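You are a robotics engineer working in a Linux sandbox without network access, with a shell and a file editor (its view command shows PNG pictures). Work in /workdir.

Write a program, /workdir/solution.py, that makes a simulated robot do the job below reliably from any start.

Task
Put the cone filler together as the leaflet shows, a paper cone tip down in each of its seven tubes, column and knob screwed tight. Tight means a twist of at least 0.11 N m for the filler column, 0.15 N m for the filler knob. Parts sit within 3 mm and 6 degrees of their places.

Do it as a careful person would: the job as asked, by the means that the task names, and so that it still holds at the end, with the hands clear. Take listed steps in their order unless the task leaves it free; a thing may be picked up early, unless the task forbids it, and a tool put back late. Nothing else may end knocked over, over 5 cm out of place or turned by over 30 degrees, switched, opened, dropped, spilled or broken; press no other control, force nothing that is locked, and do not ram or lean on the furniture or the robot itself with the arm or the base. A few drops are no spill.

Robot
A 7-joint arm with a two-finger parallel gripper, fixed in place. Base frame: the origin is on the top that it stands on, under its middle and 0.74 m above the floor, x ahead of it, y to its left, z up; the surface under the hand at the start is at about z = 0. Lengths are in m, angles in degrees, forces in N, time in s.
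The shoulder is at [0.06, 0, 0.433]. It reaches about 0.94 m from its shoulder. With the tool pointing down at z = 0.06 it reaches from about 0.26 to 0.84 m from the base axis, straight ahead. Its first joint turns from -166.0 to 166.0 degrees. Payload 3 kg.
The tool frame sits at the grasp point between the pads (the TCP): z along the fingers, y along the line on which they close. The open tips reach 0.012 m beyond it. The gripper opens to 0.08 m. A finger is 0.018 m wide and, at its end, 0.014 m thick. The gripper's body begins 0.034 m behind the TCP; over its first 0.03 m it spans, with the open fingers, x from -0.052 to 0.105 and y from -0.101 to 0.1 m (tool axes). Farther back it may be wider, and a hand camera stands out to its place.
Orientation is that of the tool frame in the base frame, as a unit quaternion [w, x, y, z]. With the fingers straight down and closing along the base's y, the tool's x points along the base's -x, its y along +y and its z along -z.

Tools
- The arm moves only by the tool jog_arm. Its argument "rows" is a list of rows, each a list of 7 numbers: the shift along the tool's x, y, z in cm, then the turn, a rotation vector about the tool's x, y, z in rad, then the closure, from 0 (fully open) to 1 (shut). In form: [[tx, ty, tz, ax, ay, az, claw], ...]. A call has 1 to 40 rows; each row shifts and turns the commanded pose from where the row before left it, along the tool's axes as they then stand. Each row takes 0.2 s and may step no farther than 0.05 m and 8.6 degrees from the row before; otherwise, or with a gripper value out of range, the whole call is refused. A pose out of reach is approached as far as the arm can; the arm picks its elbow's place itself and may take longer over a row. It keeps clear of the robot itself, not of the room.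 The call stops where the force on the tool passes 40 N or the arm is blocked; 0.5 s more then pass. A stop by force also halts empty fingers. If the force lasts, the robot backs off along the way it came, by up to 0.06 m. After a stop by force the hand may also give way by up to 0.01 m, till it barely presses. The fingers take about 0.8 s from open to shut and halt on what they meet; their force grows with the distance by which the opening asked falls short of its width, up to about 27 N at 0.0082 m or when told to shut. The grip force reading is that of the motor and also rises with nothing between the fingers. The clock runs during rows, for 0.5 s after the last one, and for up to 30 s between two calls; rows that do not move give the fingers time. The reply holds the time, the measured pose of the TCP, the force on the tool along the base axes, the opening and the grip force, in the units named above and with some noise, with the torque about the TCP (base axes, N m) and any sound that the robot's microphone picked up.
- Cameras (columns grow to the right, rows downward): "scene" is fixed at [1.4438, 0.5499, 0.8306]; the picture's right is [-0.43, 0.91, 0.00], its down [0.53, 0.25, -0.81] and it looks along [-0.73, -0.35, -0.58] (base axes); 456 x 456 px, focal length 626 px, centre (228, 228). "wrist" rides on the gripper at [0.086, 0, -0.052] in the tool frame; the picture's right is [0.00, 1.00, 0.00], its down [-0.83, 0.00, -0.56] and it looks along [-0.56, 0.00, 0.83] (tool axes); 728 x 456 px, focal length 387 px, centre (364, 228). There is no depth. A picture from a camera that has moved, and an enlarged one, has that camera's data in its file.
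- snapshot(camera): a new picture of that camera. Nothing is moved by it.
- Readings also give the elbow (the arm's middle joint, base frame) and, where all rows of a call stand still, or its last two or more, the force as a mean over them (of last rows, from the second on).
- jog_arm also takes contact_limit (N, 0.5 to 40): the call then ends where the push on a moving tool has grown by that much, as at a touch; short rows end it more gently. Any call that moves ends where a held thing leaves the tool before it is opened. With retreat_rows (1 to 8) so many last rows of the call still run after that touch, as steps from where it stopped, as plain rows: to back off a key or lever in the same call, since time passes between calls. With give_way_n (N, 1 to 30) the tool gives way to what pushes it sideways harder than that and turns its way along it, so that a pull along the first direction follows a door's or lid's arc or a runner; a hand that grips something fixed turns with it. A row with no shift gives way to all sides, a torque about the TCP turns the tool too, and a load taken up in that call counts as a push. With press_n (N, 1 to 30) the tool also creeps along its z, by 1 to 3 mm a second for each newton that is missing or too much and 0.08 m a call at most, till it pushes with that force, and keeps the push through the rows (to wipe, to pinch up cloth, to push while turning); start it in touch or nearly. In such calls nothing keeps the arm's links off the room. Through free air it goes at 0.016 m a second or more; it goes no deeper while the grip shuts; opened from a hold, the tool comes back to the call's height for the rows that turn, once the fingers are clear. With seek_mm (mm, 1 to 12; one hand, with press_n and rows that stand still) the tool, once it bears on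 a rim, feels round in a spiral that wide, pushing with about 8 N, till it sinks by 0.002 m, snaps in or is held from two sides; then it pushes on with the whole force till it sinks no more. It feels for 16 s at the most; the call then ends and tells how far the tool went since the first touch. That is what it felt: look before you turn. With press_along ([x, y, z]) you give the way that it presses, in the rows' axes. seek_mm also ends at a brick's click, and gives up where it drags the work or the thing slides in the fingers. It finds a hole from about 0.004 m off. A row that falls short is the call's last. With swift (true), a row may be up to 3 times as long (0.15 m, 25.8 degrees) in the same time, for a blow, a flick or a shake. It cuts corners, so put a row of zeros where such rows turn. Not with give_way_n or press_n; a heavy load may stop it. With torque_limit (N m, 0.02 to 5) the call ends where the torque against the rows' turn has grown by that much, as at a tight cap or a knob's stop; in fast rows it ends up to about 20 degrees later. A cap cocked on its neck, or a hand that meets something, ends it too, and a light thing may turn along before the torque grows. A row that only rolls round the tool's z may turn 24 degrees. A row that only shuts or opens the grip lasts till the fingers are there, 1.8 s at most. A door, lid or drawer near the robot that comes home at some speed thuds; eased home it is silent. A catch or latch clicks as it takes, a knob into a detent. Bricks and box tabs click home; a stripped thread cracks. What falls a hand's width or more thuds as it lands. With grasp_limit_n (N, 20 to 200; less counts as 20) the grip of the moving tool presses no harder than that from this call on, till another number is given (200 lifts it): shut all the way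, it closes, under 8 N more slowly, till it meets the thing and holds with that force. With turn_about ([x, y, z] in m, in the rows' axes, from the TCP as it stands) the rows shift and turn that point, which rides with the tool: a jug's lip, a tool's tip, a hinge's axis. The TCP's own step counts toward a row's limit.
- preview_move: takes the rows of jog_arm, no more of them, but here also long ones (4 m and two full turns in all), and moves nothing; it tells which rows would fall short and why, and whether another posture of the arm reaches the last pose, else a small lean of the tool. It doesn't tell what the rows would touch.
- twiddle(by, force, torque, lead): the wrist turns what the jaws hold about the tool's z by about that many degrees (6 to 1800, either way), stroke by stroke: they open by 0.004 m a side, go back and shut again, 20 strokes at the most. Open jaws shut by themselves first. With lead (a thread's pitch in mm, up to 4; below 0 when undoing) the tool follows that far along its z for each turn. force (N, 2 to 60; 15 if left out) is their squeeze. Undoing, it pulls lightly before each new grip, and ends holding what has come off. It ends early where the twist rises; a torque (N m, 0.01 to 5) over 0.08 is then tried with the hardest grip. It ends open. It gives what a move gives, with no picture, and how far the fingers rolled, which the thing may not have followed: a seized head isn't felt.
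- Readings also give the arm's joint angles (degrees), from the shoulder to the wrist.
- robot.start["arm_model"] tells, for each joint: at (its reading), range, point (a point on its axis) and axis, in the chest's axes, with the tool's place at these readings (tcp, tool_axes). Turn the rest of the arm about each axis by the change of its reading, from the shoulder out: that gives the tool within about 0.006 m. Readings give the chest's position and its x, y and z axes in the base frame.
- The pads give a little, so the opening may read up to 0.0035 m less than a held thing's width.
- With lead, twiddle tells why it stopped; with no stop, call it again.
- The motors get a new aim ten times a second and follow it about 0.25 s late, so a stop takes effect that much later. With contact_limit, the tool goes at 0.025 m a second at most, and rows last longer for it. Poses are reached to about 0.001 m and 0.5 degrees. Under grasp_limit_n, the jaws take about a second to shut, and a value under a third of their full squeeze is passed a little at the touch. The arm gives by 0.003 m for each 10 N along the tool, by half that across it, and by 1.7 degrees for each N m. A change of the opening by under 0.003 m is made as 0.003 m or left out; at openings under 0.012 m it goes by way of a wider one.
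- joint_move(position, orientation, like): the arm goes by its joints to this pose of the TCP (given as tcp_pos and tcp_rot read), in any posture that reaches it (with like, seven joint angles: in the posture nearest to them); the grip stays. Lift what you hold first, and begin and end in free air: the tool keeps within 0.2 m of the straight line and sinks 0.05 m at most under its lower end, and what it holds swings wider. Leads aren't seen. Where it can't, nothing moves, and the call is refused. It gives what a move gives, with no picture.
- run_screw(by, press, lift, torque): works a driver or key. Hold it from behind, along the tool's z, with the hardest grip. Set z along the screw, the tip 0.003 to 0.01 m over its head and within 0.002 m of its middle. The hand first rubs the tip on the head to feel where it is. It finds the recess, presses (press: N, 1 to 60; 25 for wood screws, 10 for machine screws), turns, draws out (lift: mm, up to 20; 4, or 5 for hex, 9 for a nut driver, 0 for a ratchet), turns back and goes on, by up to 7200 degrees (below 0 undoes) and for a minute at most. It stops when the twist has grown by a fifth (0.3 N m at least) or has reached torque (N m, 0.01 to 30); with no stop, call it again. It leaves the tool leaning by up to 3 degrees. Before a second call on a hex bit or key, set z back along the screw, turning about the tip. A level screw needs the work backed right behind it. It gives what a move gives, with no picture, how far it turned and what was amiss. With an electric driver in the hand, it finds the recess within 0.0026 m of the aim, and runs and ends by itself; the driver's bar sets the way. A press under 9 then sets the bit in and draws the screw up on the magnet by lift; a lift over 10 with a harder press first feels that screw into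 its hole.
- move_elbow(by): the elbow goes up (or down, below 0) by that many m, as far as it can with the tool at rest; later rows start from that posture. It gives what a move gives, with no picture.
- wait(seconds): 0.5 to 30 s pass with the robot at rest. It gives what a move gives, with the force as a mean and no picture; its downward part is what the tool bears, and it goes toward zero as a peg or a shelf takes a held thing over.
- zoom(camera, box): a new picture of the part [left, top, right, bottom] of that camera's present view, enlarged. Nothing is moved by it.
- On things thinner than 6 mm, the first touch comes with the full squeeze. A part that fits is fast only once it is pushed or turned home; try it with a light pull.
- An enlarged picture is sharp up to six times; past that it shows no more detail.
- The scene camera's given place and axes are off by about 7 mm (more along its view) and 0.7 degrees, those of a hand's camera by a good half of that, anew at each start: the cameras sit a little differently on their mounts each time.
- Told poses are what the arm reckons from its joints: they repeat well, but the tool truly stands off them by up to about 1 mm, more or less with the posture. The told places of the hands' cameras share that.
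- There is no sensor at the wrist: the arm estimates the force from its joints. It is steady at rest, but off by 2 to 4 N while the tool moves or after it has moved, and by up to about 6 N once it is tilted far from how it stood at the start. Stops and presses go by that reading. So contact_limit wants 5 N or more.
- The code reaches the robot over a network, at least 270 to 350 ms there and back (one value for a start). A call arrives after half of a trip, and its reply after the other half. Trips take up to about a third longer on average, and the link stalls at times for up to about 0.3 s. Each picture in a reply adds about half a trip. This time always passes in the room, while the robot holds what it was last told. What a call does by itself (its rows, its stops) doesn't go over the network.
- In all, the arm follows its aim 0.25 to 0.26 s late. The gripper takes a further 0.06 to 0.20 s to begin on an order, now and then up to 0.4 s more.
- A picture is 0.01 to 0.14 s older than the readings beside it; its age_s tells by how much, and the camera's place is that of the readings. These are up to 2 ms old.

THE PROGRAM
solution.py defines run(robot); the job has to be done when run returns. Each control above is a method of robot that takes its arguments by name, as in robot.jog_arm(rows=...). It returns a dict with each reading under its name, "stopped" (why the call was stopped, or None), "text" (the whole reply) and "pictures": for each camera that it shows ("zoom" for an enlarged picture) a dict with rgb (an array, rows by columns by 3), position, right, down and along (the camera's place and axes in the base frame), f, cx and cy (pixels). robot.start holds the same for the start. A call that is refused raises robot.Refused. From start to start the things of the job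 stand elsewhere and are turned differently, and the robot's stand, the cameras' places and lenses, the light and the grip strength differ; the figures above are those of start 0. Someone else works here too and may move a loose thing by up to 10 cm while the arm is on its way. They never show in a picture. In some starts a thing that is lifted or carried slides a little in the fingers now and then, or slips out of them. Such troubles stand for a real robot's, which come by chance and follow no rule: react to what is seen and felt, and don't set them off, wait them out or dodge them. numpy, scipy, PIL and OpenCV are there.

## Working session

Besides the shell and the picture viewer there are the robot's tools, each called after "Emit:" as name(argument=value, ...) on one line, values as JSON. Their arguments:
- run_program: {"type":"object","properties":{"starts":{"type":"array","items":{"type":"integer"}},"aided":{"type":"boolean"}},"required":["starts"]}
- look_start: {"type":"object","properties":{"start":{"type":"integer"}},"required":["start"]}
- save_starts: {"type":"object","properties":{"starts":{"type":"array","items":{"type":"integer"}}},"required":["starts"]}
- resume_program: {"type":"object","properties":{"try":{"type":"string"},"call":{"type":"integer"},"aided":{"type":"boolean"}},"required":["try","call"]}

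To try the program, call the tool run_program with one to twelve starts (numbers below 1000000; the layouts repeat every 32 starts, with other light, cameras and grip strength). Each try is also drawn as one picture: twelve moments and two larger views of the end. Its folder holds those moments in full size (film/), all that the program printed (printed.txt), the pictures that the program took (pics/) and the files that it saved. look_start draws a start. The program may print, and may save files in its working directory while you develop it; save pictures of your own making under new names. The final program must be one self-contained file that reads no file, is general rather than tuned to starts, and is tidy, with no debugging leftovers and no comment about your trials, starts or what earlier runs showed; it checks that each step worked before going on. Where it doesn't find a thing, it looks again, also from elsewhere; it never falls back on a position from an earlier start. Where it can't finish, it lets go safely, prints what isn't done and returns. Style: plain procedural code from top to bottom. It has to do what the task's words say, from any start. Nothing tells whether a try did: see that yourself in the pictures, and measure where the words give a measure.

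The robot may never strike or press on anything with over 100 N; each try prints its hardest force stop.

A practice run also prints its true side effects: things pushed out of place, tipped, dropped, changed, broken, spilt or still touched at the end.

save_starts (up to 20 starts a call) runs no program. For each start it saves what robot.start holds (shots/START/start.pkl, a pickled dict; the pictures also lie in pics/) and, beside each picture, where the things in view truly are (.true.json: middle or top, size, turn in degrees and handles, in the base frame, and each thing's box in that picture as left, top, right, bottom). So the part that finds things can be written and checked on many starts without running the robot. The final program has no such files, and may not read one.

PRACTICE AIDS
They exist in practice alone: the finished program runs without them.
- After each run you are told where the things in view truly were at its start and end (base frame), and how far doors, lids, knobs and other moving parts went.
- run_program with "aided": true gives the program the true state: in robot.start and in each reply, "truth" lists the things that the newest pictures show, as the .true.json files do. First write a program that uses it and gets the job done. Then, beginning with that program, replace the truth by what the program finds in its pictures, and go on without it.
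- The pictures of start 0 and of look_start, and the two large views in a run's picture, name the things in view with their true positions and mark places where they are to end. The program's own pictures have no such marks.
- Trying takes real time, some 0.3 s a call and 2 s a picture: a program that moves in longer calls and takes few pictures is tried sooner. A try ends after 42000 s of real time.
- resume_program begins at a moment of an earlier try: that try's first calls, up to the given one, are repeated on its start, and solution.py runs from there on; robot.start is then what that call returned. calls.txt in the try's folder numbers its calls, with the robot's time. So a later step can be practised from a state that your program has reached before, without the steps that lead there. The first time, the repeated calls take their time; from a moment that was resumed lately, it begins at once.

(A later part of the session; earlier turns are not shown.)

Emit:
run_program(starts=[228,241,245,251,252,224,225,226,227,229,230,231])

```text
start 228: the program ran to its end; ended at 1327 s after 575 calls; force stops 0; side effects: none; picture: runs/081_start228/film.png
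truly, at the start (base frame, m): filler base middle [0.275, 0.399, 0.017], turned 137.0 degrees; guide disc middle [0.487, 0.457, 0.011], turned 31.0 degrees; cone tube middle [0.434, 0.642, 0.059], turned -145.0 degrees; paper cone middle [0.089, 0.34, 0.061], turned -155.0 degrees; cone tube middle [0.4, 0.618, 0.059], turned -145.0 degrees; paper cone middle [0.051, 0.322, 0.061], turned -155.0 degrees; cone tube middle [0.365, 0.594, 0.059], turned -145.0 degrees; paper cone middle [0.013, 0.304, 0.061], turned -155.0 degrees; cone tube middle [0.331, 0.57, 0.059], turned -145.0 degrees; paper cone middle [-0.025, 0.286, 0.061], turned -155.0 degrees; cone tube middle [0.445, 0.589, 0.059], turned -145.0 degrees; paper cone middle [0.092, 0.286, 0.061], turned -155.0 degrees; cone tube middle [0.411, 0.565, 0.059], turned -145.0 degrees; paper cone middle [0.054, 0.268, 0.061], turned -155.0 degrees; cone tube middle [0.376, 0.541, 0.059], turned -145.0 degrees; paper cone middle [0.016, 0.25, 0.061], turned -155.0 degrees
truly, at the end (base frame, m): filler base middle [0.275, 0.399, 0.017], turned 137.0 degrees; guide disc middle [0.275, 0.399, 0.073], turned 32.0 degrees; cone tube middle [0.311, 0.376, 0.063], turned 22.0 degrees; paper cone middle [0.314, 0.413, 0.069], turned -151.0 degrees; cone tube middle [0.28, 0.357, 0.063], turned 151.0 degrees; paper cone middle [0.289, 0.439, 0.069], turned -143.0 degrees; paper cone middle [0.252, 0.436, 0.069], turned -162.0 degrees; cone tube middle [0.289, 0.439, 0.063], turned -76.0 degrees; paper cone middle [0.233, 0.403, 0.069], turned -146.0 degrees; cone tube middle [0.245, 0.369, 0.063], turned 145.0 degrees; paper cone middle [0.244, 0.369, 0.069], turned -162.0 degrees; cone tube middle [0.252, 0.435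, 0.063], turned 19.0 degrees; paper cone middle [0.28, 0.357, 0.069], turned 121.0 degrees; cone tube middle [0.315, 0.413, 0.063], turned -99.0 degrees; paper cone middle [0.312, 0.377, 0.069], turned 150.0 degrees; filling dish middle [0.275, 0.399, 0.129], turned -179.0 degrees
Setback: the dish slipped out of the fingers
Setback: the dish is not where it was
The cone filler is put together.

start 241: the program ran to its end; ended at 1306 s after 597 calls; force stops 0; side effects: none; picture: runs/081_start241/film.png
truly, at the start (base frame, m): filler base middle [0.303, 0.411, 0.017], turned -152.0 degrees; guide disc middle [0.496, 0.516, 0.011], turned -134.0 degrees; cone tube middle [0.484, 0.719, 0.059], turned -148.0 degrees; paper cone middle [0.13, 0.351, 0.061], turned -139.0 degrees; cone tube middle [0.448, 0.697, 0.059], turned -148.0 degrees; paper cone middle [0.098, 0.324, 0.061], turned -139.0 degrees; cone tube middle [0.413, 0.675, 0.059], turned -148.0 degrees; paper cone middle [0.067, 0.296, 0.061], turned -139.0 degrees; cone tube middle [0.377, 0.653, 0.059], turned -148.0 degrees; paper cone middle [0.035, 0.268, 0.061], turned -139.0 degrees; cone tube middle [0.493, 0.666, 0.059], turned -148.0 degrees; paper cone middle [0.147, 0.3, 0.061], turned -139.0 degrees; cone tube middle [0.457, 0.644, 0.059], turned -148.0 degrees; paper cone middle [0.115, 0.272, 0.061], turned -139.0 degrees; cone tube middle [0.421, 0.622, 0.059], turned -148.0 degrees; paper cone middle [0.084, 0.245, 0.061], turned -139.0 degrees
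truly, at the end (base frame, m): filler base middle [0.303, 0.411, 0.017], turned -152.0 degrees; guide disc middle [0.304, 0.411, 0.073], turned -154.0 degrees; cone tube middle [0.346, 0.402, 0.063], turned 29.0 degrees; paper cone middle [0.338, 0.44, 0.069], turned -146.0 degrees; cone tube middle [0.322, 0.373, 0.063], turned -14.0 degrees; paper cone middle [0.303, 0.454, 0.069], turned 164.0 degrees; paper cone middle [0.262, 0.402, 0.069], turned -162.0 degrees; cone tube middle [0.303, 0.454, 0.063], turned 22.0 degrees; paper cone middle [0.322, 0.372, 0.069], turned 131.0 degrees; cone tube middle [0.285, 0.372, 0.063], turned -159.0 degrees; paper cone middle [0.27, 0.438, 0.069], turned -113.0 degrees; cone tube middle [0.27, 0.438, 0.063], turned 50.0 degrees; paper cone middle [0.285, 0.372, 0.069], turned 117.0 degrees; cone tube middle [0.337, 0.438, 0.063], turned -90.0 degrees; paper cone middle [0.345, 0.401, 0.069], turned -178.0 degrees; filling dish middle [0.304, 0.411, 0.129], turned -159.0 degrees
Setback: the tube slipped out of the fingers
The cone filler is put together.

start 245: the program ran to its end; ended at 1137 s after 495 calls; force stops 0; side effects: none; picture: runs/081_start245/film.png
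truly, at the start (base frame, m): filler base middle [0.48, 0.244, 0.017], turned 100.0 degrees; guide disc middle [0.709, 0.413, 0.011], turned -141.0 degrees; cone tube middle [0.608, 0.596, 0.059], turned -130.0 degrees; paper cone middle [0.244, 0.315, 0.061], turned -146.0 degrees; cone tube middle [0.581, 0.564, 0.059], turned -130.0 degrees; paper cone middle [0.21, 0.291, 0.061], turned -146.0 degrees; cone tube middle [0.554, 0.532, 0.059], turned -130.0 degrees; paper cone middle [0.175, 0.267, 0.061], turned -146.0 degrees; cone tube middle [0.527, 0.5, 0.059], turned -130.0 degrees; paper cone middle [0.14, 0.244, 0.061], turned -146.0 degrees; cone tube middle [0.633, 0.548, 0.059], turned -130.0 degrees; paper cone middle [0.255, 0.262, 0.061], turned -146.0 degrees; cone tube middle [0.606, 0.516, 0.059], turned -130.0 degrees; paper cone middle [0.22, 0.238, 0.061], turned -146.0 degrees; cone tube middle [0.579, 0.484, 0.059], turned -130.0 degrees; paper cone middle [0.186, 0.214, 0.061], turned -146.0 degrees
truly, at the end (base frame, m): filler base middle [0.48, 0.244, 0.017], turned 100.0 degrees; guide disc middle [0.48, 0.244, 0.073], turned -158.0 degrees; cone tube middle [0.521, 0.232, 0.063], turned 53.0 degrees; paper cone middle [0.515, 0.268, 0.069], turned -175.0 degrees; cone tube middle [0.459, 0.207, 0.063], turned -57.0 degrees; paper cone middle [0.483, 0.286, 0.069], turned -172.0 degrees; cone tube middle [0.448, 0.273, 0.063], turned 9.0 degrees; paper cone middle [0.437, 0.239, 0.069], turned -173.0 degrees; cone tube middle [0.515, 0.269, 0.063], turned -129.0 degrees; paper cone middle [0.495, 0.203, 0.069], turned 163.0 degrees; cone tube middle [0.496, 0.205, 0.063], turned -91.0 degrees; paper cone middle [0.449, 0.274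, 0.069], turned 170.0 degrees; cone tube middle [0.438, 0.237, 0.063], turned 11.0 degrees; paper cone middle [0.459, 0.208, 0.069], turned 91.0 degrees; cone tube middle [0.482, 0.287, 0.063], turned -90.0 degrees; paper cone middle [0.52, 0.23, 0.069], turned -156.0 degrees
The cone filler is put together.

start 251: the program ran to its end; ended at 1089 s after 489 calls; force stops 0; side effects: none; picture: runs/081_start251/film.png
truly, at the start (base frame, m): filler base middle [0.31, 0.418, 0.017], turned -42.0 degrees; guide disc middle [0.498, 0.517, 0.011], turned -139.0 degrees; cone tube middle [0.444, 0.733, 0.059], turned -126.0 degrees; paper cone middle [0.067, 0.353, 0.061], turned -156.0 degrees; cone tube middle [0.419, 0.699, 0.059], turned -126.0 degrees; paper cone middle [0.029, 0.336, 0.061], turned -156.0 degrees; cone tube middle [0.394, 0.666, 0.059], turned -126.0 degrees; paper cone middle [-0.01, 0.32, 0.061], turned -156.0 degrees; cone tube middle [0.37, 0.632, 0.059], turned -126.0 degrees; paper cone middle [-0.048, 0.303, 0.061], turned -156.0 degrees; cone tube middle [0.472, 0.687, 0.059], turned -126.0 degrees; paper cone middle [0.068, 0.299, 0.061], turned -156.0 degrees; cone tube middle [0.447, 0.653, 0.059], turned -126.0 degrees; paper cone middle [0.029, 0.282, 0.061], turned -156.0 degrees; cone tube middle [0.422, 0.619, 0.059], turned -126.0 degrees; paper cone middle [-0.009, 0.265, 0.061], turned -156.0 degrees
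truly, at the end (base frame, m): filler base middle [0.31, 0.417, 0.017], turned -42.0 degrees; guide disc middle [0.311, 0.417, 0.073], turned 162.0 degrees; cone tube middle [0.353, 0.414, 0.063], turned 59.0 degrees; paper cone middle [0.339, 0.447, 0.069], turned -150.0 degrees; cone tube middle [0.298, 0.376, 0.063], turned -38.0 degrees; paper cone middle [0.304, 0.459, 0.069], turned -101.0 degrees; cone tube middle [0.273, 0.438, 0.063], turned -151.0 degrees; paper cone middle [0.274, 0.438, 0.069], turned -138.0 degrees; cone tube middle [0.34, 0.448, 0.063], turned -110.0 degrees; paper cone middle [0.271, 0.401, 0.069], turned 155.0 degrees; cone tube middle [0.335, 0.382, 0.063], turned -94.0 degrees; paper cone middle [0.298, 0.376, 0.069], turned -103.0 degrees; paper cone middle [0.334, 0.382, 0.069], turned 137.0 degrees; cone tube middle [0.304, 0.459, 0.063], turned -73.0 degrees; paper cone middle [0.353, 0.414, 0.069], turned 143.0 degrees; filling dish middle [0.31, 0.417, 0.129], turned -98.0 degrees
The cone filler is put together.

start 252: the program ran to its end; ended at 1339 s after 575 calls; force stops 0; side effects: none; picture: runs/081_start252/film.png
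truly, at the start (base frame, m): filler base middle [0.325, 0.415, 0.017], turned -153.0 degrees; guide disc middle [0.567, 0.585, 0.011], turned 54.0 degrees; cone tube middle [0.456, 0.715, 0.059], turned -145.0 degrees; paper cone middle [0.065, 0.373, 0.061], turned -128.0 degrees; cone tube middle [0.422, 0.691, 0.059], turned -145.0 degrees; paper cone middle [0.039, 0.34, 0.061], turned -128.0 degrees; cone tube middle [0.387, 0.667, 0.059], turned -145.0 degrees; paper cone middle [0.013, 0.307, 0.061], turned -128.0 degrees; cone tube middle [0.353, 0.642, 0.059], turned -145.0 degrees; paper cone middle [-0.013, 0.274, 0.061], turned -128.0 degrees; cone tube middle [0.468, 0.662, 0.059], turned -145.0 degrees; paper cone middle [0.091, 0.326, 0.061], turned -128.0 degrees; cone tube middle [0.433, 0.638, 0.059], turned -145.0 degrees; paper cone middle [0.065, 0.293, 0.061], turned -128.0 degrees; cone tube middle [0.399, 0.614, 0.059], turned -145.0 degrees; paper cone middle [0.039, 0.26, 0.061], turned -128.0 degrees
truly, at the end (base frame, m): filler base middle [0.325, 0.415, 0.017], turned -153.0 degrees; guide disc middle [0.325, 0.415, 0.073], turned -1.0 degrees; cone tube middle [0.367, 0.405, 0.063], turned 39.0 degrees; paper cone middle [0.358, 0.441, 0.069], turned -148.0 degrees; cone tube middle [0.343, 0.376, 0.063], turned -37.0 degrees; paper cone middle [0.325, 0.457, 0.069], turned -114.0 degrees; paper cone middle [0.282, 0.404, 0.069], turned -159.0 degrees; cone tube middle [0.325, 0.458, 0.063], turned -54.0 degrees; paper cone middle [0.343, 0.376, 0.069], turned 131.0 degrees; cone tube middle [0.306, 0.376, 0.063], turned 177.0 degrees; paper cone middle [0.291, 0.442, 0.069], turned -116.0 degrees; cone tube middle [0.291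, 0.442, 0.063], turned 64.0 degrees; paper cone middle [0.306, 0.376, 0.069], turned -102.0 degrees; cone tube middle [0.358, 0.442, 0.063], turned -131.0 degrees; paper cone middle [0.367, 0.405, 0.069], turned 178.0 degrees; filling dish middle [0.325, 0.415, 0.129], turned -5.0 degrees
Setback: the disc slipped out of the fingers
Setback: the tube slipped out of the fingers
The cone filler is put together.

start 224: the program ran to its end; ended at 1163 s after 493 calls; force stops 0; side effects: none; picture: runs/081_start224/film.png
truly, at the start (base frame, m): filler base middle [0.488, 0.069, 0.017], turned 178.0 degrees; guide disc middle [0.732, 0.034, 0.011], turned 113.0 degrees; cone tube middle [0.822, 0.222, 0.059], turned -175.0 degrees; paper cone middle [0.339, 0.272, 0.061], turned -177.0 degrees; cone tube middle [0.78, 0.219, 0.059], turned -175.0 degrees; paper cone middle [0.297, 0.27, 0.061], turned -177.0 degrees; cone tube middle [0.738, 0.215, 0.059], turned -175.0 degrees; paper cone middle [0.255, 0.268, 0.061], turned -177.0 degrees; cone tube middle [0.696, 0.212, 0.059], turned -175.0 degrees; paper cone middle [0.213, 0.266, 0.061], turned -177.0 degrees; cone tube middle [0.805, 0.17, 0.059], turned -175.0 degrees; paper cone middle [0.32, 0.221, 0.061], turned -177.0 degrees; cone tube middle [0.763, 0.167, 0.059], turned -175.0 degrees; paper cone middle [0.278, 0.219, 0.061], turned -177.0 degrees; cone tube middle [0.721, 0.164, 0.059], turned -175.0 degrees; paper cone middle [0.236, 0.217, 0.061], turned -177.0 degrees
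truly, at the end (base frame, m): filler base middle [0.485, 0.067, 0.017], turned 175.0 degrees; guide disc middle [0.485, 0.067, 0.073], turned 68.0 degrees; cone tube middle [0.514, 0.036, 0.063], turned 15.0 degrees; paper cone middle [0.526, 0.07, 0.069], turned 162.0 degrees; cone tube middle [0.448, 0.045, 0.063], turned -71.0 degrees; paper cone middle [0.507, 0.102, 0.069], turned -144.0 degrees; cone tube middle [0.471, 0.108, 0.063], turned -25.0 degrees; paper cone middle [0.443, 0.082, 0.069], turned 141.0 degrees; cone tube middle [0.527, 0.071, 0.063], turned -151.0 degrees; paper cone middle [0.477, 0.024, 0.069], turned 77.0 degrees; cone tube middle [0.479, 0.024, 0.063], turned -138.0 degrees; paper cone middle [0.471, 0.109, 0.069], turned 168.0 degrees; cone tube middle [0.444, 0.082, 0.063], turned -12.0 degrees; paper cone middle [0.447, 0.046, 0.069], turned 69.0 degrees; cone tube middle [0.508, 0.103, 0.063], turned 73.0 degrees; paper cone middle [0.513, 0.036, 0.069], turned 142.0 degrees
The cone filler is put together.

start 225: the program ran to its end; ended at 1094 s after 491 calls; force stops 0; side effects: none; picture: runs/081_start225/film.png
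truly, at the start (base frame, m): filler base middle [0.07, -0.529, 0.017], turned 13.0 degrees; guide disc middle [-0.017, -0.754, 0.011], turned -25.0 degrees; cone tube middle [0.196, -0.81, 0.059], turned 98.0 degrees; paper cone middle [0.254, -0.393, 0.061], turned 92.0 degrees; cone tube middle [0.19, -0.768, 0.059], turned 98.0 degrees; paper cone middle [0.252, -0.351, 0.061], turned 92.0 degrees; cone tube middle [0.184, -0.726, 0.059], turned 98.0 degrees; paper cone middle [0.25, -0.309, 0.061], turned 92.0 degrees; cone tube middle [0.179, -0.685, 0.059], turned 98.0 degrees; paper cone middle [0.249, -0.267, 0.061], turned 92.0 degrees; cone tube middle [0.143, -0.796, 0.059], turned 98.0 degrees; paper cone middle [0.203, -0.374, 0.061], turned 92.0 degrees; cone tube middle [0.138, -0.754, 0.059], turned 98.0 degrees; paper cone middle [0.201, -0.332, 0.061], turned 92.0 degrees; cone tube middle [0.132, -0.712, 0.059], turned 98.0 degrees; paper cone middle [0.2, -0.29, 0.061], turned 92.0 degrees
truly, at the end (base frame, m): filler base middle [0.07, -0.529, 0.017], turned 13.0 degrees; guide disc middle [0.07, -0.529, 0.073], turned -45.0 degrees; cone tube middle [0.093, -0.565, 0.063], turned -124.0 degrees; paper cone middle [0.112, -0.533, 0.069], turned 109.0 degrees; cone tube middle [0.03, -0.543, 0.063], turned -95.0 degrees; paper cone middle [0.065, -0.485, 0.069], turned 103.0 degrees; cone tube middle [0.065, -0.486, 0.063], turned 172.0 degrees; paper cone middle [0.035, -0.506, 0.069], turned -5.0 degrees; cone tube middle [0.113, -0.533, 0.063], turned -171.0 degrees; paper cone middle [0.056, -0.569, 0.069], turned 27.0 degrees; cone tube middle [0.056, -0.569, 0.063], turned -137.0 degrees; paper cone middle [0.1, -0.499, 0.069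], turned 110.0 degrees; cone tube middle [0.034, -0.507, 0.063], turned -178.0 degrees; paper cone middle [0.03, -0.543, 0.069], turned 62.0 degrees; cone tube middle [0.1, -0.498, 0.063], turned -108.0 degrees; paper cone middle [0.094, -0.565, 0.069], turned 48.0 degrees
The cone filler is put together.

start 226: the program ran to its end; ended at 1115 s after 487 calls; force stops 0; side effects: none; picture: runs/081_start226/film.png
truly, at the start (base frame, m): filler base middle [0.266, -0.371, 0.017], turned -137.0 degrees; guide disc middle [0.455, -0.541, 0.011], turned -10.0 degrees; cone tube middle [0.581, -0.422, 0.059], turned 127.0 degrees; paper cone middle [0.328, -0.144, 0.061], turned 121.0 degrees; cone tube middle [0.556, -0.389, 0.059], turned 127.0 degrees; paper cone middle [0.306, -0.108, 0.061], turned 121.0 degrees; cone tube middle [0.53, -0.355, 0.059], turned 127.0 degrees; paper cone middle [0.284, -0.072, 0.061], turned 121.0 degrees; cone tube middle [0.505, -0.321, 0.059], turned 127.0 degrees; paper cone middle [0.262, -0.036, 0.061], turned 121.0 degrees; cone tube middle [0.528, -0.435, 0.059], turned 127.0 degrees; paper cone middle [0.274, -0.152, 0.061], turned 121.0 degrees; cone tube middle [0.503, -0.402, 0.059], turned 127.0 degrees; paper cone middle [0.252, -0.116, 0.061], turned 121.0 degrees; cone tube middle [0.478, -0.368, 0.059], turned 127.0 degrees; paper cone middle [0.231, -0.08, 0.061], turned 121.0 degrees
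truly, at the end (base frame, m): filler base middle [0.266, -0.371, 0.017], turned -137.0 degrees; guide disc middle [0.266, -0.371, 0.073], turned 15.0 degrees; cone tube middle [0.294, -0.403, 0.063], turned 82.0 degrees; paper cone middle [0.309, -0.369, 0.069], turned 106.0 degrees; cone tube middle [0.229, -0.392, 0.063], turned -81.0 degrees; paper cone middle [0.291, -0.336, 0.069], turned 134.0 degrees; cone tube middle [0.254, -0.329, 0.063], turned 178.0 degrees; paper cone middle [0.226, -0.353, 0.069], turned -10.0 degrees; cone tube middle [0.309, -0.369, 0.063], turned -169.0 degrees; paper cone middle [0.257, -0.413, 0.069], turned 55.0 degrees; cone tube middle [0.259, -0.413, 0.063], turned -163.0 degrees; paper cone middle [0.255, -0.329, 0.069], turned 133.0 degrees; cone tube middle [0.226, -0.355, 0.063], turned 178.0 degrees; paper cone middle [0.228, -0.391, 0.069], turned 78.0 degrees; cone tube middle [0.291, -0.336, 0.063], turned -114.0 degrees; paper cone middle [0.293, -0.404, 0.069], turned 94.0 degrees
The cone filler is put together.

start 227: the program ran to its end; ended at 1221 s after 537 calls; force stops 0; side effects: none; picture: runs/081_start227/film.png
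truly, at the start (base frame, m): filler base middle [0.451, -0.028, 0.017], turned 56.0 degrees; guide disc middle [0.235, 0.085, 0.011], turned -85.0 degrees; cone tube middle [0.177, -0.152, 0.059], turned 27.0 degrees; paper cone middle [0.661, -0.146, 0.061], turned 3.0 degrees; cone tube middle [0.215, -0.132, 0.059], turned 27.0 degrees; paper cone middle [0.703, -0.144, 0.061], turned 3.0 degrees; cone tube middle [0.252, -0.113, 0.059], turned 27.0 degrees; paper cone middle [0.745, -0.142, 0.061], turned 3.0 degrees; cone tube middle [0.289, -0.094, 0.059], turned 27.0 degrees; paper cone middle [0.787, -0.139, 0.061], turned 3.0 degrees; cone tube middle [0.173, -0.097, 0.059], turned 27.0 degrees; paper cone middle [0.679, -0.095, 0.061], turned 3.0 degrees; cone tube middle [0.21, -0.078, 0.059], turned 27.0 degrees; paper cone middle [0.721, -0.093, 0.061], turned 3.0 degrees; cone tube middle [0.248, -0.059, 0.059], turned 27.0 degrees; paper cone middle [0.763, -0.091, 0.061], turned 3.0 degrees
truly, at the end (base frame, m): filler base middle [0.451, -0.028, 0.017], turned 56.0 degrees; guide disc middle [0.451, -0.028, 0.073], turned -100.0 degrees; cone tube middle [0.435, -0.068, 0.063], turned 4.0 degrees; paper cone middle [0.484, 0.001, 0.069], turned -18.0 degrees; paper cone middle [0.416, -0.003, 0.069], turned -19.0 degrees; paper cone middle [0.433, -0.067, 0.069], turned -82.0 degrees; cone tube middle [0.483, 0.001, 0.063], turned 50.0 degrees; paper cone middle [0.495, -0.035, 0.069], turned 20.0 degrees; cone tube middle [0.494, -0.034, 0.063], turned 111.0 degrees; paper cone middle [0.449, 0.015, 0.069], turned -10.0 degrees; cone tube middle [0.473, -0.065, 0.063], turned 4.0 degrees; paper cone middle [0.409, -0.04, 0.069], turned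 52.0 degrees; cone tube middle [0.41, -0.04, 0.063], turned -66.0 degrees; paper cone middle [0.472, -0.066, 0.069], turned 37.0 degrees; filling dish middle [0.451, -0.027, 0.129], turned 53.0 degrees; filler knob middle [0.451, -0.028, 0.155], turned -117.0 degrees
Setback: the tube slipped out of the fingers
The cone filler is put together.

start 229: the program ran to its end; ended at 1132 s after 488 calls; force stops 0; side effects: none; picture: runs/081_start229/film.png
truly, at the start (base frame, m): filler base middle [0.471, 0.069, 0.017], turned 179.0 degrees; guide disc middle [0.793, -0.047, 0.011], turned 83.0 degrees; cone tube middle [0.824, 0.188, 0.059], turned 167.0 degrees; paper cone middle [0.306, 0.196, 0.061], turned 171.0 degrees; cone tube middle [0.783, 0.197, 0.059], turned 167.0 degrees; paper cone middle [0.264, 0.203, 0.061], turned 171.0 degrees; cone tube middle [0.742, 0.207, 0.059], turned 167.0 degrees; paper cone middle [0.223, 0.209, 0.061], turned 171.0 degrees; cone tube middle [0.701, 0.216, 0.059], turned 167.0 degrees; paper cone middle [0.181, 0.216, 0.061], turned 171.0 degrees; cone tube middle [0.793, 0.144, 0.059], turned 167.0 degrees; paper cone middle [0.278, 0.15, 0.061], turned 171.0 degrees; cone tube middle [0.752, 0.153, 0.059], turned 167.0 degrees; paper cone middle [0.236, 0.157, 0.061], turned 171.0 degrees; cone tube middle [0.711, 0.162, 0.059], turned 167.0 degrees; paper cone middle [0.195, 0.163, 0.061], turned 171.0 degrees
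truly, at the end (base frame, m): filler base middle [0.471, 0.068, 0.017], turned 179.0 degrees; guide disc middle [0.471, 0.069, 0.073], turned 75.0 degrees; cone tube middle [0.504, 0.041, 0.063], turned 4.0 degrees; paper cone middle [0.512, 0.076, 0.069], turned 176.0 degrees; cone tube middle [0.471, 0.026, 0.063], turned -71.0 degrees; paper cone middle [0.491, 0.106, 0.069], turned 141.0 degrees; cone tube middle [0.43, 0.079, 0.063], turned 6.0 degrees; paper cone middle [0.454, 0.108, 0.069], turned -178.0 degrees; cone tube middle [0.491, 0.107, 0.063], turned -102.0 degrees; paper cone middle [0.436, 0.042, 0.069], turned 66.0 degrees; cone tube middle [0.437, 0.042, 0.063], turned 173.0 degrees; paper cone middle [0.43, 0.081, 0.069], turned 158.0 degrees; cone tube middle [0.453, 0.108, 0.063], turned 26.0 degrees; paper cone middle [0.469, 0.025, 0.069], turned 134.0 degrees; cone tube middle [0.513, 0.078, 0.063], turned -125.0 degrees; paper cone middle [0.503, 0.041, 0.069], turned 140.0 degrees
The cone filler is put together.

start 230: the program ran to its end; ended at 1179 s after 522 calls; force stops 0; side effects: none; picture: runs/081_start230/film.png
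truly, at the start (base frame, m): filler base middle [0.428, -0.12, 0.017], turned -94.0 degrees; guide disc middle [0.213, -0.06, 0.011], turned 157.0 degrees; cone tube middle [0.157, -0.231, 0.059], turned -32.0 degrees; paper cone middle [0.67, -0.23, 0.061], turned 2.0 degrees; cone tube middle [0.193, -0.253, 0.059], turned -32.0 degrees; paper cone middle [0.712, -0.229, 0.061], turned 2.0 degrees; cone tube middle [0.228, -0.275, 0.059], turned -32.0 degrees; paper cone middle [0.754, -0.228, 0.061], turned 2.0 degrees; cone tube middle [0.264, -0.297, 0.059], turned -32.0 degrees; paper cone middle [0.796, -0.226, 0.061], turned 2.0 degrees; cone tube middle [0.201, -0.199, 0.059], turned -32.0 degrees; paper cone middle [0.69, -0.179, 0.061], turned 2.0 degrees; cone tube middle [0.237, -0.221, 0.059], turned -32.0 degrees; paper cone middle [0.732, -0.178, 0.061], turned 2.0 degrees; cone tube middle [0.273, -0.243, 0.059], turned -32.0 degrees; paper cone middle [0.774, -0.177, 0.061], turned 2.0 degrees
truly, at the end (base frame, m): filler base middle [0.428, -0.12, 0.017], turned -95.0 degrees; guide disc middle [0.428, -0.12, 0.073], turned 111.0 degrees; cone tube middle [0.453, -0.156, 0.063], turned 38.0 degrees; paper cone middle [0.457, -0.089, 0.069], turned -27.0 degrees; cone tube middle [0.388, -0.135, 0.063], turned -75.0 degrees; paper cone middle [0.392, -0.097, 0.069], turned -38.0 degrees; cone tube middle [0.391, -0.098, 0.063], turned -136.0 degrees; paper cone middle [0.414, -0.16, 0.069], turned -88.0 degrees; cone tube middle [0.457, -0.088, 0.063], turned 34.0 degrees; paper cone middle [0.469, -0.123, 0.069], turned -12.0 degrees; cone tube middle [0.471, -0.123, 0.063], turned -54.0 degrees; paper cone middle [0.423, -0.078, 0.069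], turned -21.0 degrees; cone tube middle [0.415, -0.161, 0.063], turned -40.0 degrees; paper cone middle [0.387, -0.135, 0.069], turned 68.0 degrees; paper cone middle [0.451, -0.155, 0.069], turned 15.0 degrees; filling dish middle [0.428, -0.12, 0.129], turned 109.0 degrees
Setback: the dish slipped out of the fingers
The cone filler is put together.

start 231: the program ran to its end; ended at 1100 s after 489 calls; force stops 0; side effects: none; picture: runs/081_start231/film.png
truly, at the start (base frame, m): filler base middle [0.541, 0.013, 0.017], turned -2.0 degrees; guide disc middle [0.717, 0.003, 0.011], turned -16.0 degrees; cone tube middle [0.836, 0.177, 0.059], turned 172.0 degrees; paper cone middle [0.42, 0.263, 0.061], turned -149.0 degrees; cone tube middle [0.795, 0.183, 0.059], turned 172.0 degrees; paper cone middle [0.384, 0.241, 0.061], turned -149.0 degrees; cone tube middle [0.753, 0.189, 0.059], turned 172.0 degrees; paper cone middle [0.348, 0.22, 0.061], turned -149.0 degrees; cone tube middle [0.712, 0.194, 0.059], turned 172.0 degrees; paper cone middle [0.312, 0.198, 0.061], turned -149.0 degrees; cone tube middle [0.809, 0.13, 0.059], turned 172.0 degrees; paper cone middle [0.428, 0.209, 0.061], turned -149.0 degrees; cone tube middle [0.767, 0.136, 0.059], turned 172.0 degrees; paper cone middle [0.392, 0.187, 0.061], turned -149.0 degrees; cone tube middle [0.725, 0.142, 0.059], turned 172.0 degrees; paper cone middle [0.356, 0.166, 0.061], turned -149.0 degrees
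truly, at the end (base frame, m): filler base middle [0.541, 0.013, 0.017], turned -2.0 degrees; guide disc middle [0.541, 0.013, 0.073], turned -15.0 degrees; cone tube middle [0.579, -0.007, 0.063], turned -115.0 degrees; paper cone middle [0.581, 0.03, 0.069], turned 149.0 degrees; cone tube middle [0.514, -0.02, 0.063], turned -58.0 degrees; paper cone middle [0.515, 0.048, 0.069], turned 169.0 degrees; cone tube middle [0.516, 0.047, 0.063], turned -156.0 degrees; paper cone middle [0.513, -0.02, 0.069], turned 95.0 degrees; cone tube middle [0.58, 0.03, 0.063], turned -134.0 degrees; paper cone middle [0.58, -0.008, 0.069], turned -162.0 degrees; cone tube middle [0.549, -0.029, 0.063], turned -123.0 degrees; paper cone middle [0.553, 0.055, 0.069], turned 158.0 degrees; cone tube middle [0.499, 0.014, 0.063], turned 24.0 degrees; paper cone middle [0.497, 0.015, 0.069], turned -135.0 degrees; cone tube middle [0.552, 0.054, 0.063], turned -89.0 degrees; paper cone middle [0.547, -0.029, 0.069], turned 175.0 degrees
The cone filler is put together.
```

```bash
cd /workdir && python3 dev/st.py 081 && grep -h "TEXT twiddle" runs/081_start228/log.txt | cut -c1-400 && cat src/80_place.py
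```

```text
SEATED column      n 12 low [0.59 0.66 0.66 0.67] med 0.67 xy [0.6 0.7 0.9] z [-0.1  0.8]
SEATED cone        n 84 low [0.78 0.81 0.82 0.83] med 0.95 xy [2.3 2.4 2.6] z [-0.6  0. ]
SEATED disc        n 12 low [0.78 0.82 0.83 0.84] med 0.86 xy [0.9 1.2 1.6] z [0.3 1.8]
SEATED dish        n 12 low [0.66 0.69 0.7  0.72] med 0.73 xy [0.7 0.8 1.3] z [-0.8  0.3]
SEATED knob        n 12 low [0.74 0.76 0.77 0.77] med 0.80 xy [1.2 1.2 3.1] z [0.  1.7]
SEATED tube        n 84 low [0.59 0.61 0.61 0.61] med 0.70 xy [1.8 1.9 2.5] z [-1.   1.5]
filler seen        n 28 low [0. 0. 0. 0.] med 0.94 xy [0. 0. 0.] z [0. 0.]
held column        n 24 low [0.51 0.54 0.55 0.58] med 0.65 xy [0.7 0.8 0.9] z [0.1 1.1]
held cone          n 84 low [0.4  0.4  0.48 0.48] med 0.62 xy [1.1 1.1 1.2] z [-1.3  1.8]
held disc          n 12 low [0.64 0.66 0.68 0.68] med 0.70 xy [1.3 1.8 1.9] z [-0.9  0.4]
held dish          n 13 low [0.69 0.71 0.71 0.72] med 0.74 xy [0.7 0.7 3.7] z [-0.3  5.3]
held knob          n 14 low [0.24 0.28 0.37 0.54] med 0.70 xy [0.5 0.5 0.8] z [-0.7 11.1]
held tube          n170 low [0.39 0.43 0.46 0.48] med 0.65 xy [1.5 1.6 3.1] z [-1.2  4.3]
mouth base         n 24 low [0.86 0.87 0.89 0.9 ] med 0.95 xy [0.4 0.5 0.5] z [-0.4  1.2]
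mouth disc         n169 low [0.41 0.43 0.44 0.45] med 0.70 xy [2.1 2.2 2.5] z [-0.1  2.2]
mouth dish         n 13 low [0.62 0.62 0.63 0.63] med 0.67 xy [0.8 0.9 1.2] z [-0.8  0.3]
mouth tube         n 81 low [0.61 0.62 0.65 0.66] med 0.76 xy [1.4 1.5 1.6] z [-0.6  1.7]
review cone        n 88 low [0.58 0.67 0.73 0.79] med 1.10 xy [2.  2.2 2.7] z [-12.   0.]
review disc        n  1 low [0.14] med 0.14 xy [1.4] z [-12. -12.]
review dish        n  3 low [0.1  0.4  0.42] med 0.40 xy [0.  1.1 1.1] z [-10.   9.]
review tube        n105 low [0.08 0.09 0.09 0.09] med 0.67 xy [4.9 4.9 4.9] z [-12.  44.]
sight column       n 24 low [0.56 0.61 0.63 0.64] med 0.68 xy [2.  2.4 4.4] z [0. 0.]
sight cone         n168 low [0.67 0.68 0.69 0.71] med 0.86 xy [1.9 2.1 2.4] z [0. 0.]
sight disc         n 26 low [0.73 0.82 0.85 0.85] med 0.91 xy [1.9 2.1 2.8] z [0. 0.]
sight dish         n 29 low [0.08 0.75 0.76 0.77] med 0.84 xy [ 2.4  2.9 15.3] z [-0.1  0. ]
sight knob         n 26 low [0.8  0.82 0.88 0.88] med 0.91 xy [1.1 1.4 1.9] z [0. 0.]
sight tube         n178 low [0.57 0.62 0.62 0.63] med 0.77 xy [5.1 6.8 8.8] z [-1.1  0. ]
stray dish         n  1 low [0.55] med 0.55 xy [209.5] z [13. 13.]
stray knob         n  7 low [0.85 0.89 0.9  0.9 ] med 0.90 xy [636.6 667.3 737.3] z [12.5 12.5]
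stray tube         n  2 low [0.78 0.81] med 0.80 xy [588.4 717.2] z [ 9.4 78.5]
  TEXT twiddle mean force: [-0.46, -1.2, -1.17] | fingers rolled: 900.0 | strokes: 6
  TEXT twiddle mean force: [-1.44, 0.49, 0.85] | fingers rolled: 680.0 | strokes: 7
  TEXT twiddle mean force: [1.12, 1.49, 1.97] | fingers rolled: 900.0 | strokes: 6
  TEXT twiddle mean force: [1.3, -0.44, 0.42] | fingers rolled: 900.0 | strokes: 6
  TEXT twiddle mean force: [0.65, 0.83, 0.55] | fingers rolled: 269.0 | strokes: 4 | stopped: the twist at the wrist rose to the torque asked for


# ---------------------------------------------------------------- putting in

# The twist that the screws are given, and the least that they then have to stand.
TWIST = {'column': (0.16, 0.125), 'knob': (0.22, 0.17)}
LEAD = 0.00125


def holding(job, foot, heading):
    """The tool's pose that has the held part upright with its foot at a place."""
    axes = tool_axes([0, 0, 0, heading, lean_in_hand(job['held']['turn'])])
    axes = turn(np.cross(axes @ job['held']['turn'][:, 2], UP)) @ axes
    return foot - axes @ job['held']['offset'], axes


def lined_up(job, frame):
    """The headings at which the held part's holes lie over those of a frame."""
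    axes = holding(job, np.zeros(3), 0)[1]
    return bearing(frame[:, 0]) - bearing(axes @ job['held']['turn'][:, 0]) + np.arange(7) * PITCH


def carry(job, seat, frame, failed):
    """Brings the held part upright over a seat, by choice not at a heading that has failed; returns the hand's heading."""
    part, height = job['held'], RELEASE[job['held']['kind']][0]
    place = flat(seat) + UP * holding(job, UP * height, 0)[0][2]
    options = seat_stances(job, part, place, lean_in_hand(part['turn']), None if frame is None else lined_up(job, frame))
    options.sort(key=lambda option: option[0] + 5 * sum(abs(wrap(option[1][3] - other)) < 20 for other in failed))
    log('ends', [(round(float(c), 1), s[3:].round().tolist()) for c, s in options[:3]])
    for _, stance in options[:4]:
        if travel(job, stance_of(*holding(job, flat(seat) + UP * OVER_FILLER, stance[3])), depth=OVER_FILLER - height):
            return stance[3]
    raise Trouble(f"the {part['kind']} could not be brought to the filler")


def steer(job, foot, heading, step=0.003):
    """Takes the held part's foot to a place, aiming off by as much as the arm lags sideways."""
    lag = flat(held_pose(job, job['aim'])[0] - held_pose(job)[0])
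    return move(job, *holding(job, foot + lag, heading), step=step, contact_limit=6)


def lower(job, foot, heading, step=0.003):
    """Lowers the held part until its foot is at a place or it meets something twice; tells whether it got there."""
    if not steer(job, foot, heading, step):
        rise(job, 0.002)
        steer(job, foot, heading, step)
    log('lowered', mm(held_pose(job)[0] - foot))
    return held_pose(job)[0][2] < foot[2] + 0.002


def feel_in(job):
    """Feels round with the held part for the hole under it."""
    take_readings(job, job['robot'].jog_arm(rows=[[0] * 6 + [job['claw']]] * 3, press_n=7, seek_mm=4,
                                            press_along=(job['axes'].T @ -UP).tolist()))


def sink(job, foot, heading, step=0.003):
    """Lowers the held part into a hole, and feels for it if it meets the rim; tells whether it went in."""
    arrived = lower(job, foot, heading, step)
    if arrived or job['held']['kind'] == 'cone':
        return arrived
    feel_in(job)
    reached = held_pose(job)[0]
    log('FELT', mm(reached - foot))
    return reached[2] < foot[2] + 0.002 or lower(job, flat(reached) + UP * foot[2], heading, step)


def find_mouth(job, view, kind, seat):
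    """Where this view puts the way in to a seat, and the seat itself. If that is hidden, the filler's rims are checked."""
    base, lean = job['base'], lean_in_hand(job['held']['turn'])
    if kind in WIDE or lean < -35 or (kind == 'cone' and lean > 45):
        outline = np.vstack([OUTLINE['base'][:40], lifted(OUTLINE['disc'][:40], SEAT['disc'])][:1 + is_set(job, 'disc')])
        shown = inside(view, trace(view, outline, base['place'][None], LEVEL)[0]).mean()
        score = search([shrink(view, seat, 0.001)], outline, grid(base['place'], 0.002, 0.0005))[0]
        score *= 0.6 / np.clip(shown, 0.01, 0.6)
        log('filler seen', round(shown, 2), round(score, 2))
        if shown > 0.1 and score < 0.3:
            raise Trouble('the filler is not where it was')
        return flat(seat), flat(seat)
    mark = {'column': 'base', 'tube': 'disc', 'cone': 'tube', 'knob': 'dish'}[kind]
    guess = flat(seat if kind == 'cone' else base['place']) + UP * SEAT[mark]
    score, place, frame = locate([view], OUTLINE[mark], guess, 0.005, 0.0007)
    log('mouth', mark, round(score, 2), mm(place - guess), round(wrap(bearing(frame[:, 0]) - bearing(base['frame'][:, 0]), PITCH), 1))
    if score < (0.25 if mark == 'disc' else 0.45):
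        raise Trouble('the filler is not where it was')
    seat = flat(seat + place - guess)
    mouths = flat(place) + HOLES @ frame.T
    return mouths[gap(mouths, seat).argmin()] if kind == 'tube' else seat, seat


def set_on_thread(job, axis, heading):
    """Lowers the held column or knob onto its stud and starts its thread; tells whether it went on.

    The thread pulls the part true with a jerk as it takes, so the hand is centred first.
    """
    kind = job['held']['kind']
    lower(job, axis + UP * SEAT[kind], heading, 0.002)
    if kind == 'knob' or held_pose(job)[0][2] > RELEASE[kind][0] + 0.0025:
        feel_in(job)
    foot = held_pose(job)[0]
    log('FOOT', mm(foot - axis))
    if not -0.005 < foot[2] - RELEASE[kind][0] < 0.0025 or (kind == 'column' and gap(foot, axis) > 0.002):
        return False
    for _ in range(3):
        steer(job, foot if kind == 'knob' else axis + UP * foot[2], heading)
    log('settled', mm(held_pose(job)[0] - axis))
    down = job['axes'].T @ -UP
    rows = [[*(down * 0.004), *(down * 0.07), job['claw']]] * 20
    take_readings(job, job['robot'].jog_arm(rows=np.array(rows).tolist(), turn_about=job['held']['offset'].tolist()))
    return True


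def set_in(job, mouth, seat, heading):
    """Lowers the held part through a mouth to where it is let go; tells whether it got there."""
    kind = job['held']['kind']
    for height in (0.008, 0.003):
        steer(job, mouth + UP * (MOUTH[kind] + height), heading, 0.01)
    if kind in SCREWED:
        return set_on_thread(job, mouth, heading)
    if not sink(job, mouth + UP * (MOUTH[kind] - 0.01), heading):
        return False
    if kind == 'tube':
        lower(job, seat + UP * (BASE_TOP + 0.005), heading, 0.005)
    return sink(job, (seat if kind in SLIM else flat(held_pose(job)[0])) + UP * RELEASE[kind][0], heading, 0.004)


def put_in(job, seat):
    """Brings the held part to its seat and sets it in; returns the hand's heading."""
    part, kind = job['held'], job['held']['kind']
    frame, failed = job['base']['frame'] if kind in WIDE else None, []
    for _ in range(4):
        offset, heading = part['offset'], carry(job, seat, frame, failed)
        for height in {'column': (0.08, 0.047), 'tube': (0.14, 0.08), 'cone': (0.135,)}.get(kind, (OVER_FILLER,)):
            if height < OVER_FILLER and not lower(job, flat(seat) + UP * height, heading, 0.01):
                part['knocked'] = True
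                rise(job, 0.02)
            view = check_hold(job)
            if part['knocked']:
                raise Trouble(f'the {kind} has turned in the fingers')
            mouth, seat = find_mouth(job, view, kind, seat)
            if np.linalg.norm(part['offset'] - offset) > 0.004:
                break
        else:
            if frame is not None:
                heading += min(wrap(lined_up(job, frame) - heading), key=abs)
            if set_in(job, mouth, seat, heading):
                return heading
            log('NOT IN')
            failed.append(heading)
            part['knocked'] = True
            rise(job, MOUTH[kind] + 0.015 - held_pose(job)[0][2])
    raise Trouble(f'the {kind} would not go in')


def let_go(job, state, opening):
    part = job['held']
    part['place'], part['frame'] = held_pose(job)
    part['state'], job['held'] = state, None
    set_jaws(job, opening)
    return part


def stands_twist(job, twist):
    """Takes hold and turns on; tells whether the twist rose that high."""
    opening = job['reply']['gripper_width']
    set_jaws(job, 0)
    reply = job['robot'].jog_arm(rows=[[0, 0, 0, 0, 0, 0.035, 1]] * 25, torque_limit=twist)
    take_readings(job, reply)
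    set_jaws(job, opening)
    return 'torque' in str(reply['stopped']) or 'twist' in str(reply['stopped'])


def unwind(job, place, heading):
    """Turns the open hand back, against the sense of screwing in, and brings it down to a place."""
    now = stance_of(*job['aim'])[3]
    for share in (0.5, 1.0):
        move(job, place + UP * 0.002, tool_axes([0, 0, 0, now + share * ((heading - now + 60) % 360 - 60), 0]))
    move(job, place, contact_limit=8)


def screw_down(job, part, heading):
    """Turns a part that stands on its thread until it is tight."""
    kind, foot = part['kind'], part['place'].copy()
    wanted, least = TWIST[kind]
    unwind(job, foot + UP * GRIP[kind][0], heading)
    for _ in range(7):
        to_go = (foot[2] - SEAT[kind]) / LEAD * 360
        reply = job['robot'].twiddle(by=float(np.clip(to_go + 200, 450, 900)), force=60, torque=wanted, lead=LEAD * 1000)
        take_readings(job, reply)
        job['claw'] = 1 - reply['gripper_width'] / 0.08
        foot[2] = max(SEAT[kind], foot[2] - reply['fingers rolled'] / 360 * LEAD)
        unwind(job, foot + UP * GRIP[kind][0], heading)
        if (reply['stopped'] or foot[2] == SEAT[kind]) and stands_twist(job, least):
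            job['tight'].add(kind)
            return
    raise Trouble(f'the {kind} did not come tight')


def check_seat(job, part, seat):
    """Draws the hand up and looks whether the part sits in its seat."""
    kind = part['kind']
    rise(job, 0.05 if kind in SLIM else 0.07)
    view = look(job, seat + UP * BULK[kind][-1][1] * 0.9, ENLARGE[kind])
    outline = OUTLINE[kind][:28] if kind == 'cone' else OUTLINE[kind]
    score, place, frame = locate([view], outline, seat, 0.005, 0.0003 if kind == 'cone' else 0.002)
    log('SEATED', kind, round(score, 2), mm(place - seat), round(wrap(bearing(frame[:, 0]) - bearing(job['base']['frame'][:, 0]), PITCH), 1))
    if score < IN_PLACE[kind] - 0.07 or gap(place, seat) > 0.005 or abs(place - seat)[2] > 0.004:
        lose(job, part, 'does not seem to sit right')
    part['place'] = seat
    if kind == 'column':
        _, place, frame = locate([look(job)], OUTLINE['base'], job['base']['place'], 0.005)
        log('base', round(_, 2), mm(place - job['base']['place']), round(wrap(bearing(frame[:, 0]) - bearing(job['base']['frame'][:, 0]), PITCH), 1))
        job['base'].update(place=place, frame=frame)
```

View /workdir/runs/081_start224/film.png

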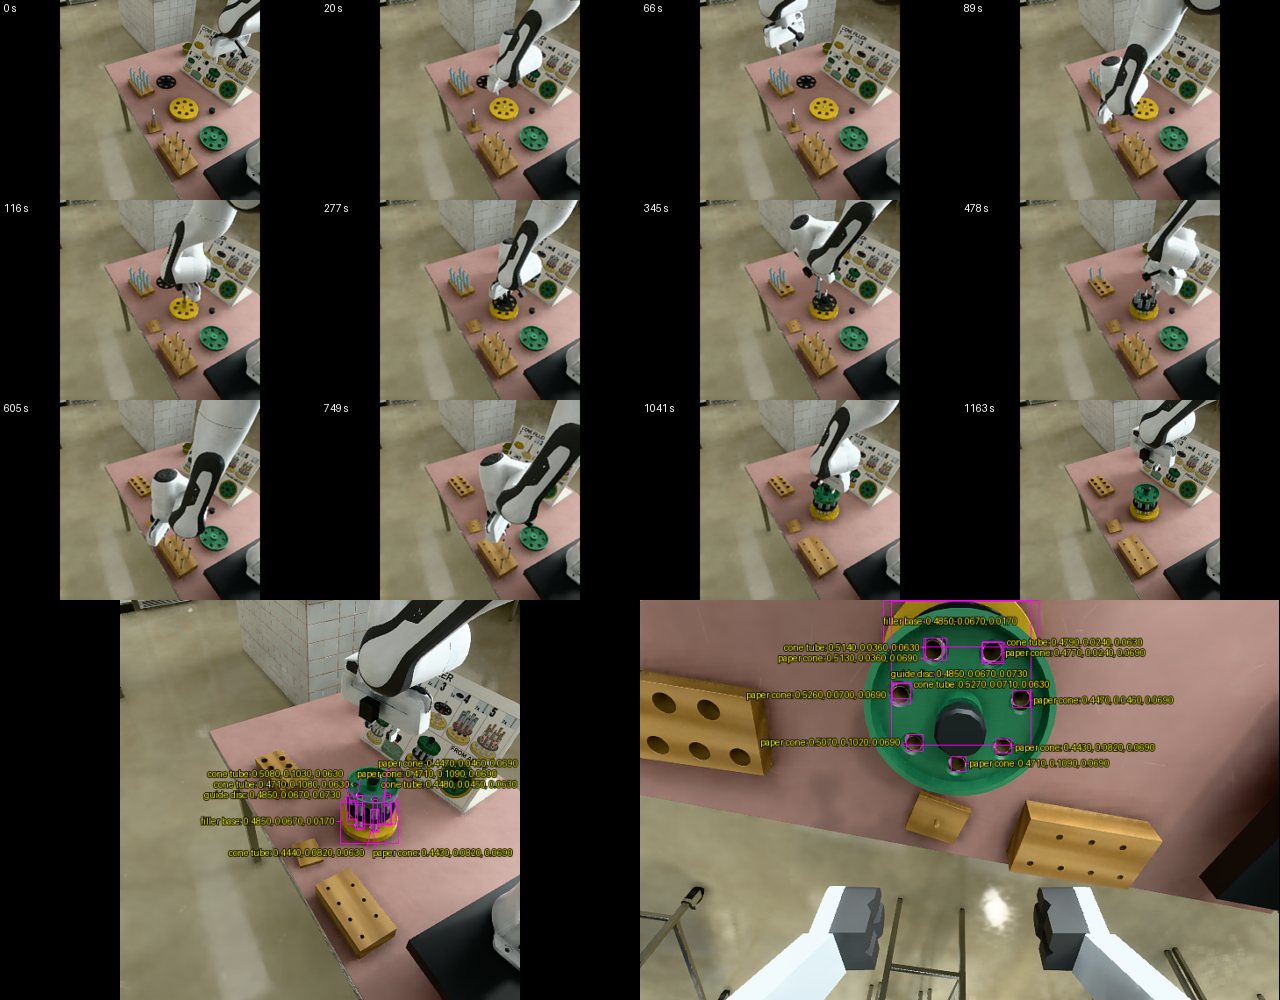

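```bash
cd /workdir && for d in runs/081_start*; do echo -n "$d: "; grep -h "TEXT twiddle\|^STEP column\|^STEP knob\|torque against\|twist" $d/log.txt | sed -e 's/.*fingers rolled: \([0-9.]*\) | strokes: \([0-9]*\)\(.*\)/\1(\2)\3/' -e 's/| stopped: the twist at the wrist rose to the torque asked for/T/' -e 's/.*M \(\[[^]]*\]\) w.*NOT \(.*\)/{\1 \2}/' | cut -c1-90 | tr '\n' ' '; echo; done | cut -c1-700; grep -A12 "fingers rolled: 680" runs/081_start228/log.txt | cut -c1-260
```

```text
runs/081_start224: STEP column None 900.0(6) 473.0(5) T {[-0.1, 0.08, 0.09] the twist at the wrist rose to the torque asked for} STEP knob None 900.0(6) 900.0(6) 306.0(4) T {[-0.29, 0.22, 0.04] the twist at the wrist rose to the torque asked for} 
runs/081_start225: STEP column None 900.0(6) 482.0(4) STEP knob None 900.0(6) 900.0(6) 295.0(4) T {[0.01, -0.19, 0.05] the twist at the wrist rose to the torque asked for} 
runs/081_start226: STEP column None 900.0(6) 449.0(5) T {[-0.08, 0.06, 0.07] the twist at the wrist rose to the torque asked for} STEP knob None 900.0(6) 900.0(6) 280.0(4) T {[-0.13, 0.35, -0.05] the twist at the wrist rose to the torque asked for} 
runs/081_start227: STEP column None 900.0(6) 450.0(5) T {[0.2, 0.1, -0.04] the twist at the wrist rose to the torque asked for} STEP knob None 900.0(6) 900.0(6) 269.0(4) T {[0.47, -0.05, -0.03] the twist at the wrist rose to the torque asked for} 
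runs/081_start228: STEP column None 900.0(6) 680.0(7) STEP knob None 900.0(6) 900.0(6) 269.0(4) T {[-0.3, 0.12, 0.0] the twist at the wrist rose to the torque asked for} 
runs/081_start229: STEP column None 900.0(6) 422.0(4) T {[0.12, -0.08, 0.11] the twist at the wrist rose to the torque asked for} STEP knob None 900.0(6) 900.0(6) 269.0(4) T {[-0.02, -0.14, 0.03] the twist at the wrist rose to the torque asked for} 
runs/081_start230: STEP column None 900.0(6) 475.0(5) T {[0.02, 0.04, -0.01] the twist at the wrist rose to the torque asked for} STEP knob None 900.0(6) 900.0(6) 269.0(4) T {[0.0, 0.15, 0.11] the twist at the wrist rose to the torque asked for} 
runs/081_start231: STEP column None 900.0(6) 470.0(4) STEP knob None 900.0(6) 900.0(6) 294.0(4) T {[0.25, 0.02, -0.03] the twist at the wrist rose to the torque asked for} 
runs/081_start241: STEP column None 900.0(6) 456.0(5) T {[-0.13, 0.06, -0.16] the twist at the wrist rose to the torque asked for} STEP knob None 900.0(6) 900.0(6) 269.0(4) T {[-0.36, 0.17, -0.02] the twist at the wrist rose to the torque asked for} 
runs/081_start245: STEP column None 900.0(6) 472.0(5) T {[-0.13, -0.15, 0.02] the twist at the wrist rose to the torque asked for} STEP knob None 900.0(6) 900.0(6) 255.0(4) T {[0.07, -0.17, 0.03] the twist at the wrist rose to the torque asked for} 
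runs/081_start251: STEP column None 900.0(6) 449.0(5) T {[-0.24, -0.27, 0.12] the twist at the wrist rose to the torque asked for} STEP knob None 900.0(6) 900.0(6) 270.0(4) T {[-0.11, 0.07, 0.04] the twist at the wrist rose to the torque asked for} 
runs/081_start252: STEP column None 900.0(6) 687.0(7) STEP knob None 900.0(6) 900.0(6) 269.0(4) T {[0.02, -0.08, 0.07] the twist at the wrist rose to the torque asked for} 
  TEXT twiddle mean force: [-1.44, 0.49, 0.85] | fingers rolled: 680.0 | strokes: 7
  #69 twid t255 [274.7, 398.7, 118.7, -183.9, 0.3] q [54, 25, 6, 143, -13, 12, -105] F [-1.4, 0.5, 0.7] M [-0.16, -0.1, 0.0] w 0.0225 0.2 NOT 
  #70 jog_ t257 [275.5, 399.3, 121.4, -193.0, 0.2] q [55, 24, 5, 144, -10, 12, -98] F [-0.8, 0.5, -0.3] M [-0.2, -0.06, -0.09] w 0.0225 0.1  
  #71 jog_ t258 [275.4, 399.3, 121.3, -202.3, 0.2] q [57, 24, 3, 144, -8, 12, -90] F [1.1, -0.7, 0.1] M [-0.08, 0.15, -0.12] w 0.0225 0.0  
  #72 jog_ t259 [275.4, 399.2, 119.7, -202.1, 0.2] q [57, 25, 3, 144, -8, 12, -90] F [0.9, -0.1, 0.0] M [-0.05, 0.22, 0.06] w 0.0225 0.1  
  #73 jog_ t260 [275.3, 398.9, 119.6, -202.1, 0.1] q [57, 25, 3, 144, -8, 12, -90] F [0.3, -1.2, 0.5] M [-0.17, 0.24, 0.04] w 0.0135 22.2  
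  #74 jog_ t268 [275.1, 398.7, 119.6, -252.3, 0.1] q [67, 25, -4, 144, 7, 12, -51] F [-1.1, -0.4, 1.9] M [-0.01, -0.02, -0.03] w 0.0132 21.5 NOT stopped in row 25: the torque grew by the amount asked; the commanded pose is now the measured one
  #75 jog_ t270 [275.1, 398.7, 119.5, -252.3, 0.1] q [67, 25, -4, 144, 7, 12, -51] F [-0.7, 0.3, 1.5] M [-0.06, -0.04, -0.01] w 0.0222 0.0  
  #76 jog_ t272 [274.7, 399.0, 169.3, -252.3, 0.1] q [68, 16, -6, 146, 4, 18, -49] F [-0.4, -0.1, -0.4] M [-0.16, -0.06, -0.03] w 0.0222 0.0  
  look 20
SEATED column 0.66 [-0.1, 0.2, -0.1] -20.9
  look 21
base 0.84 [-0.2, 0.1, -0.0] -0.1
```

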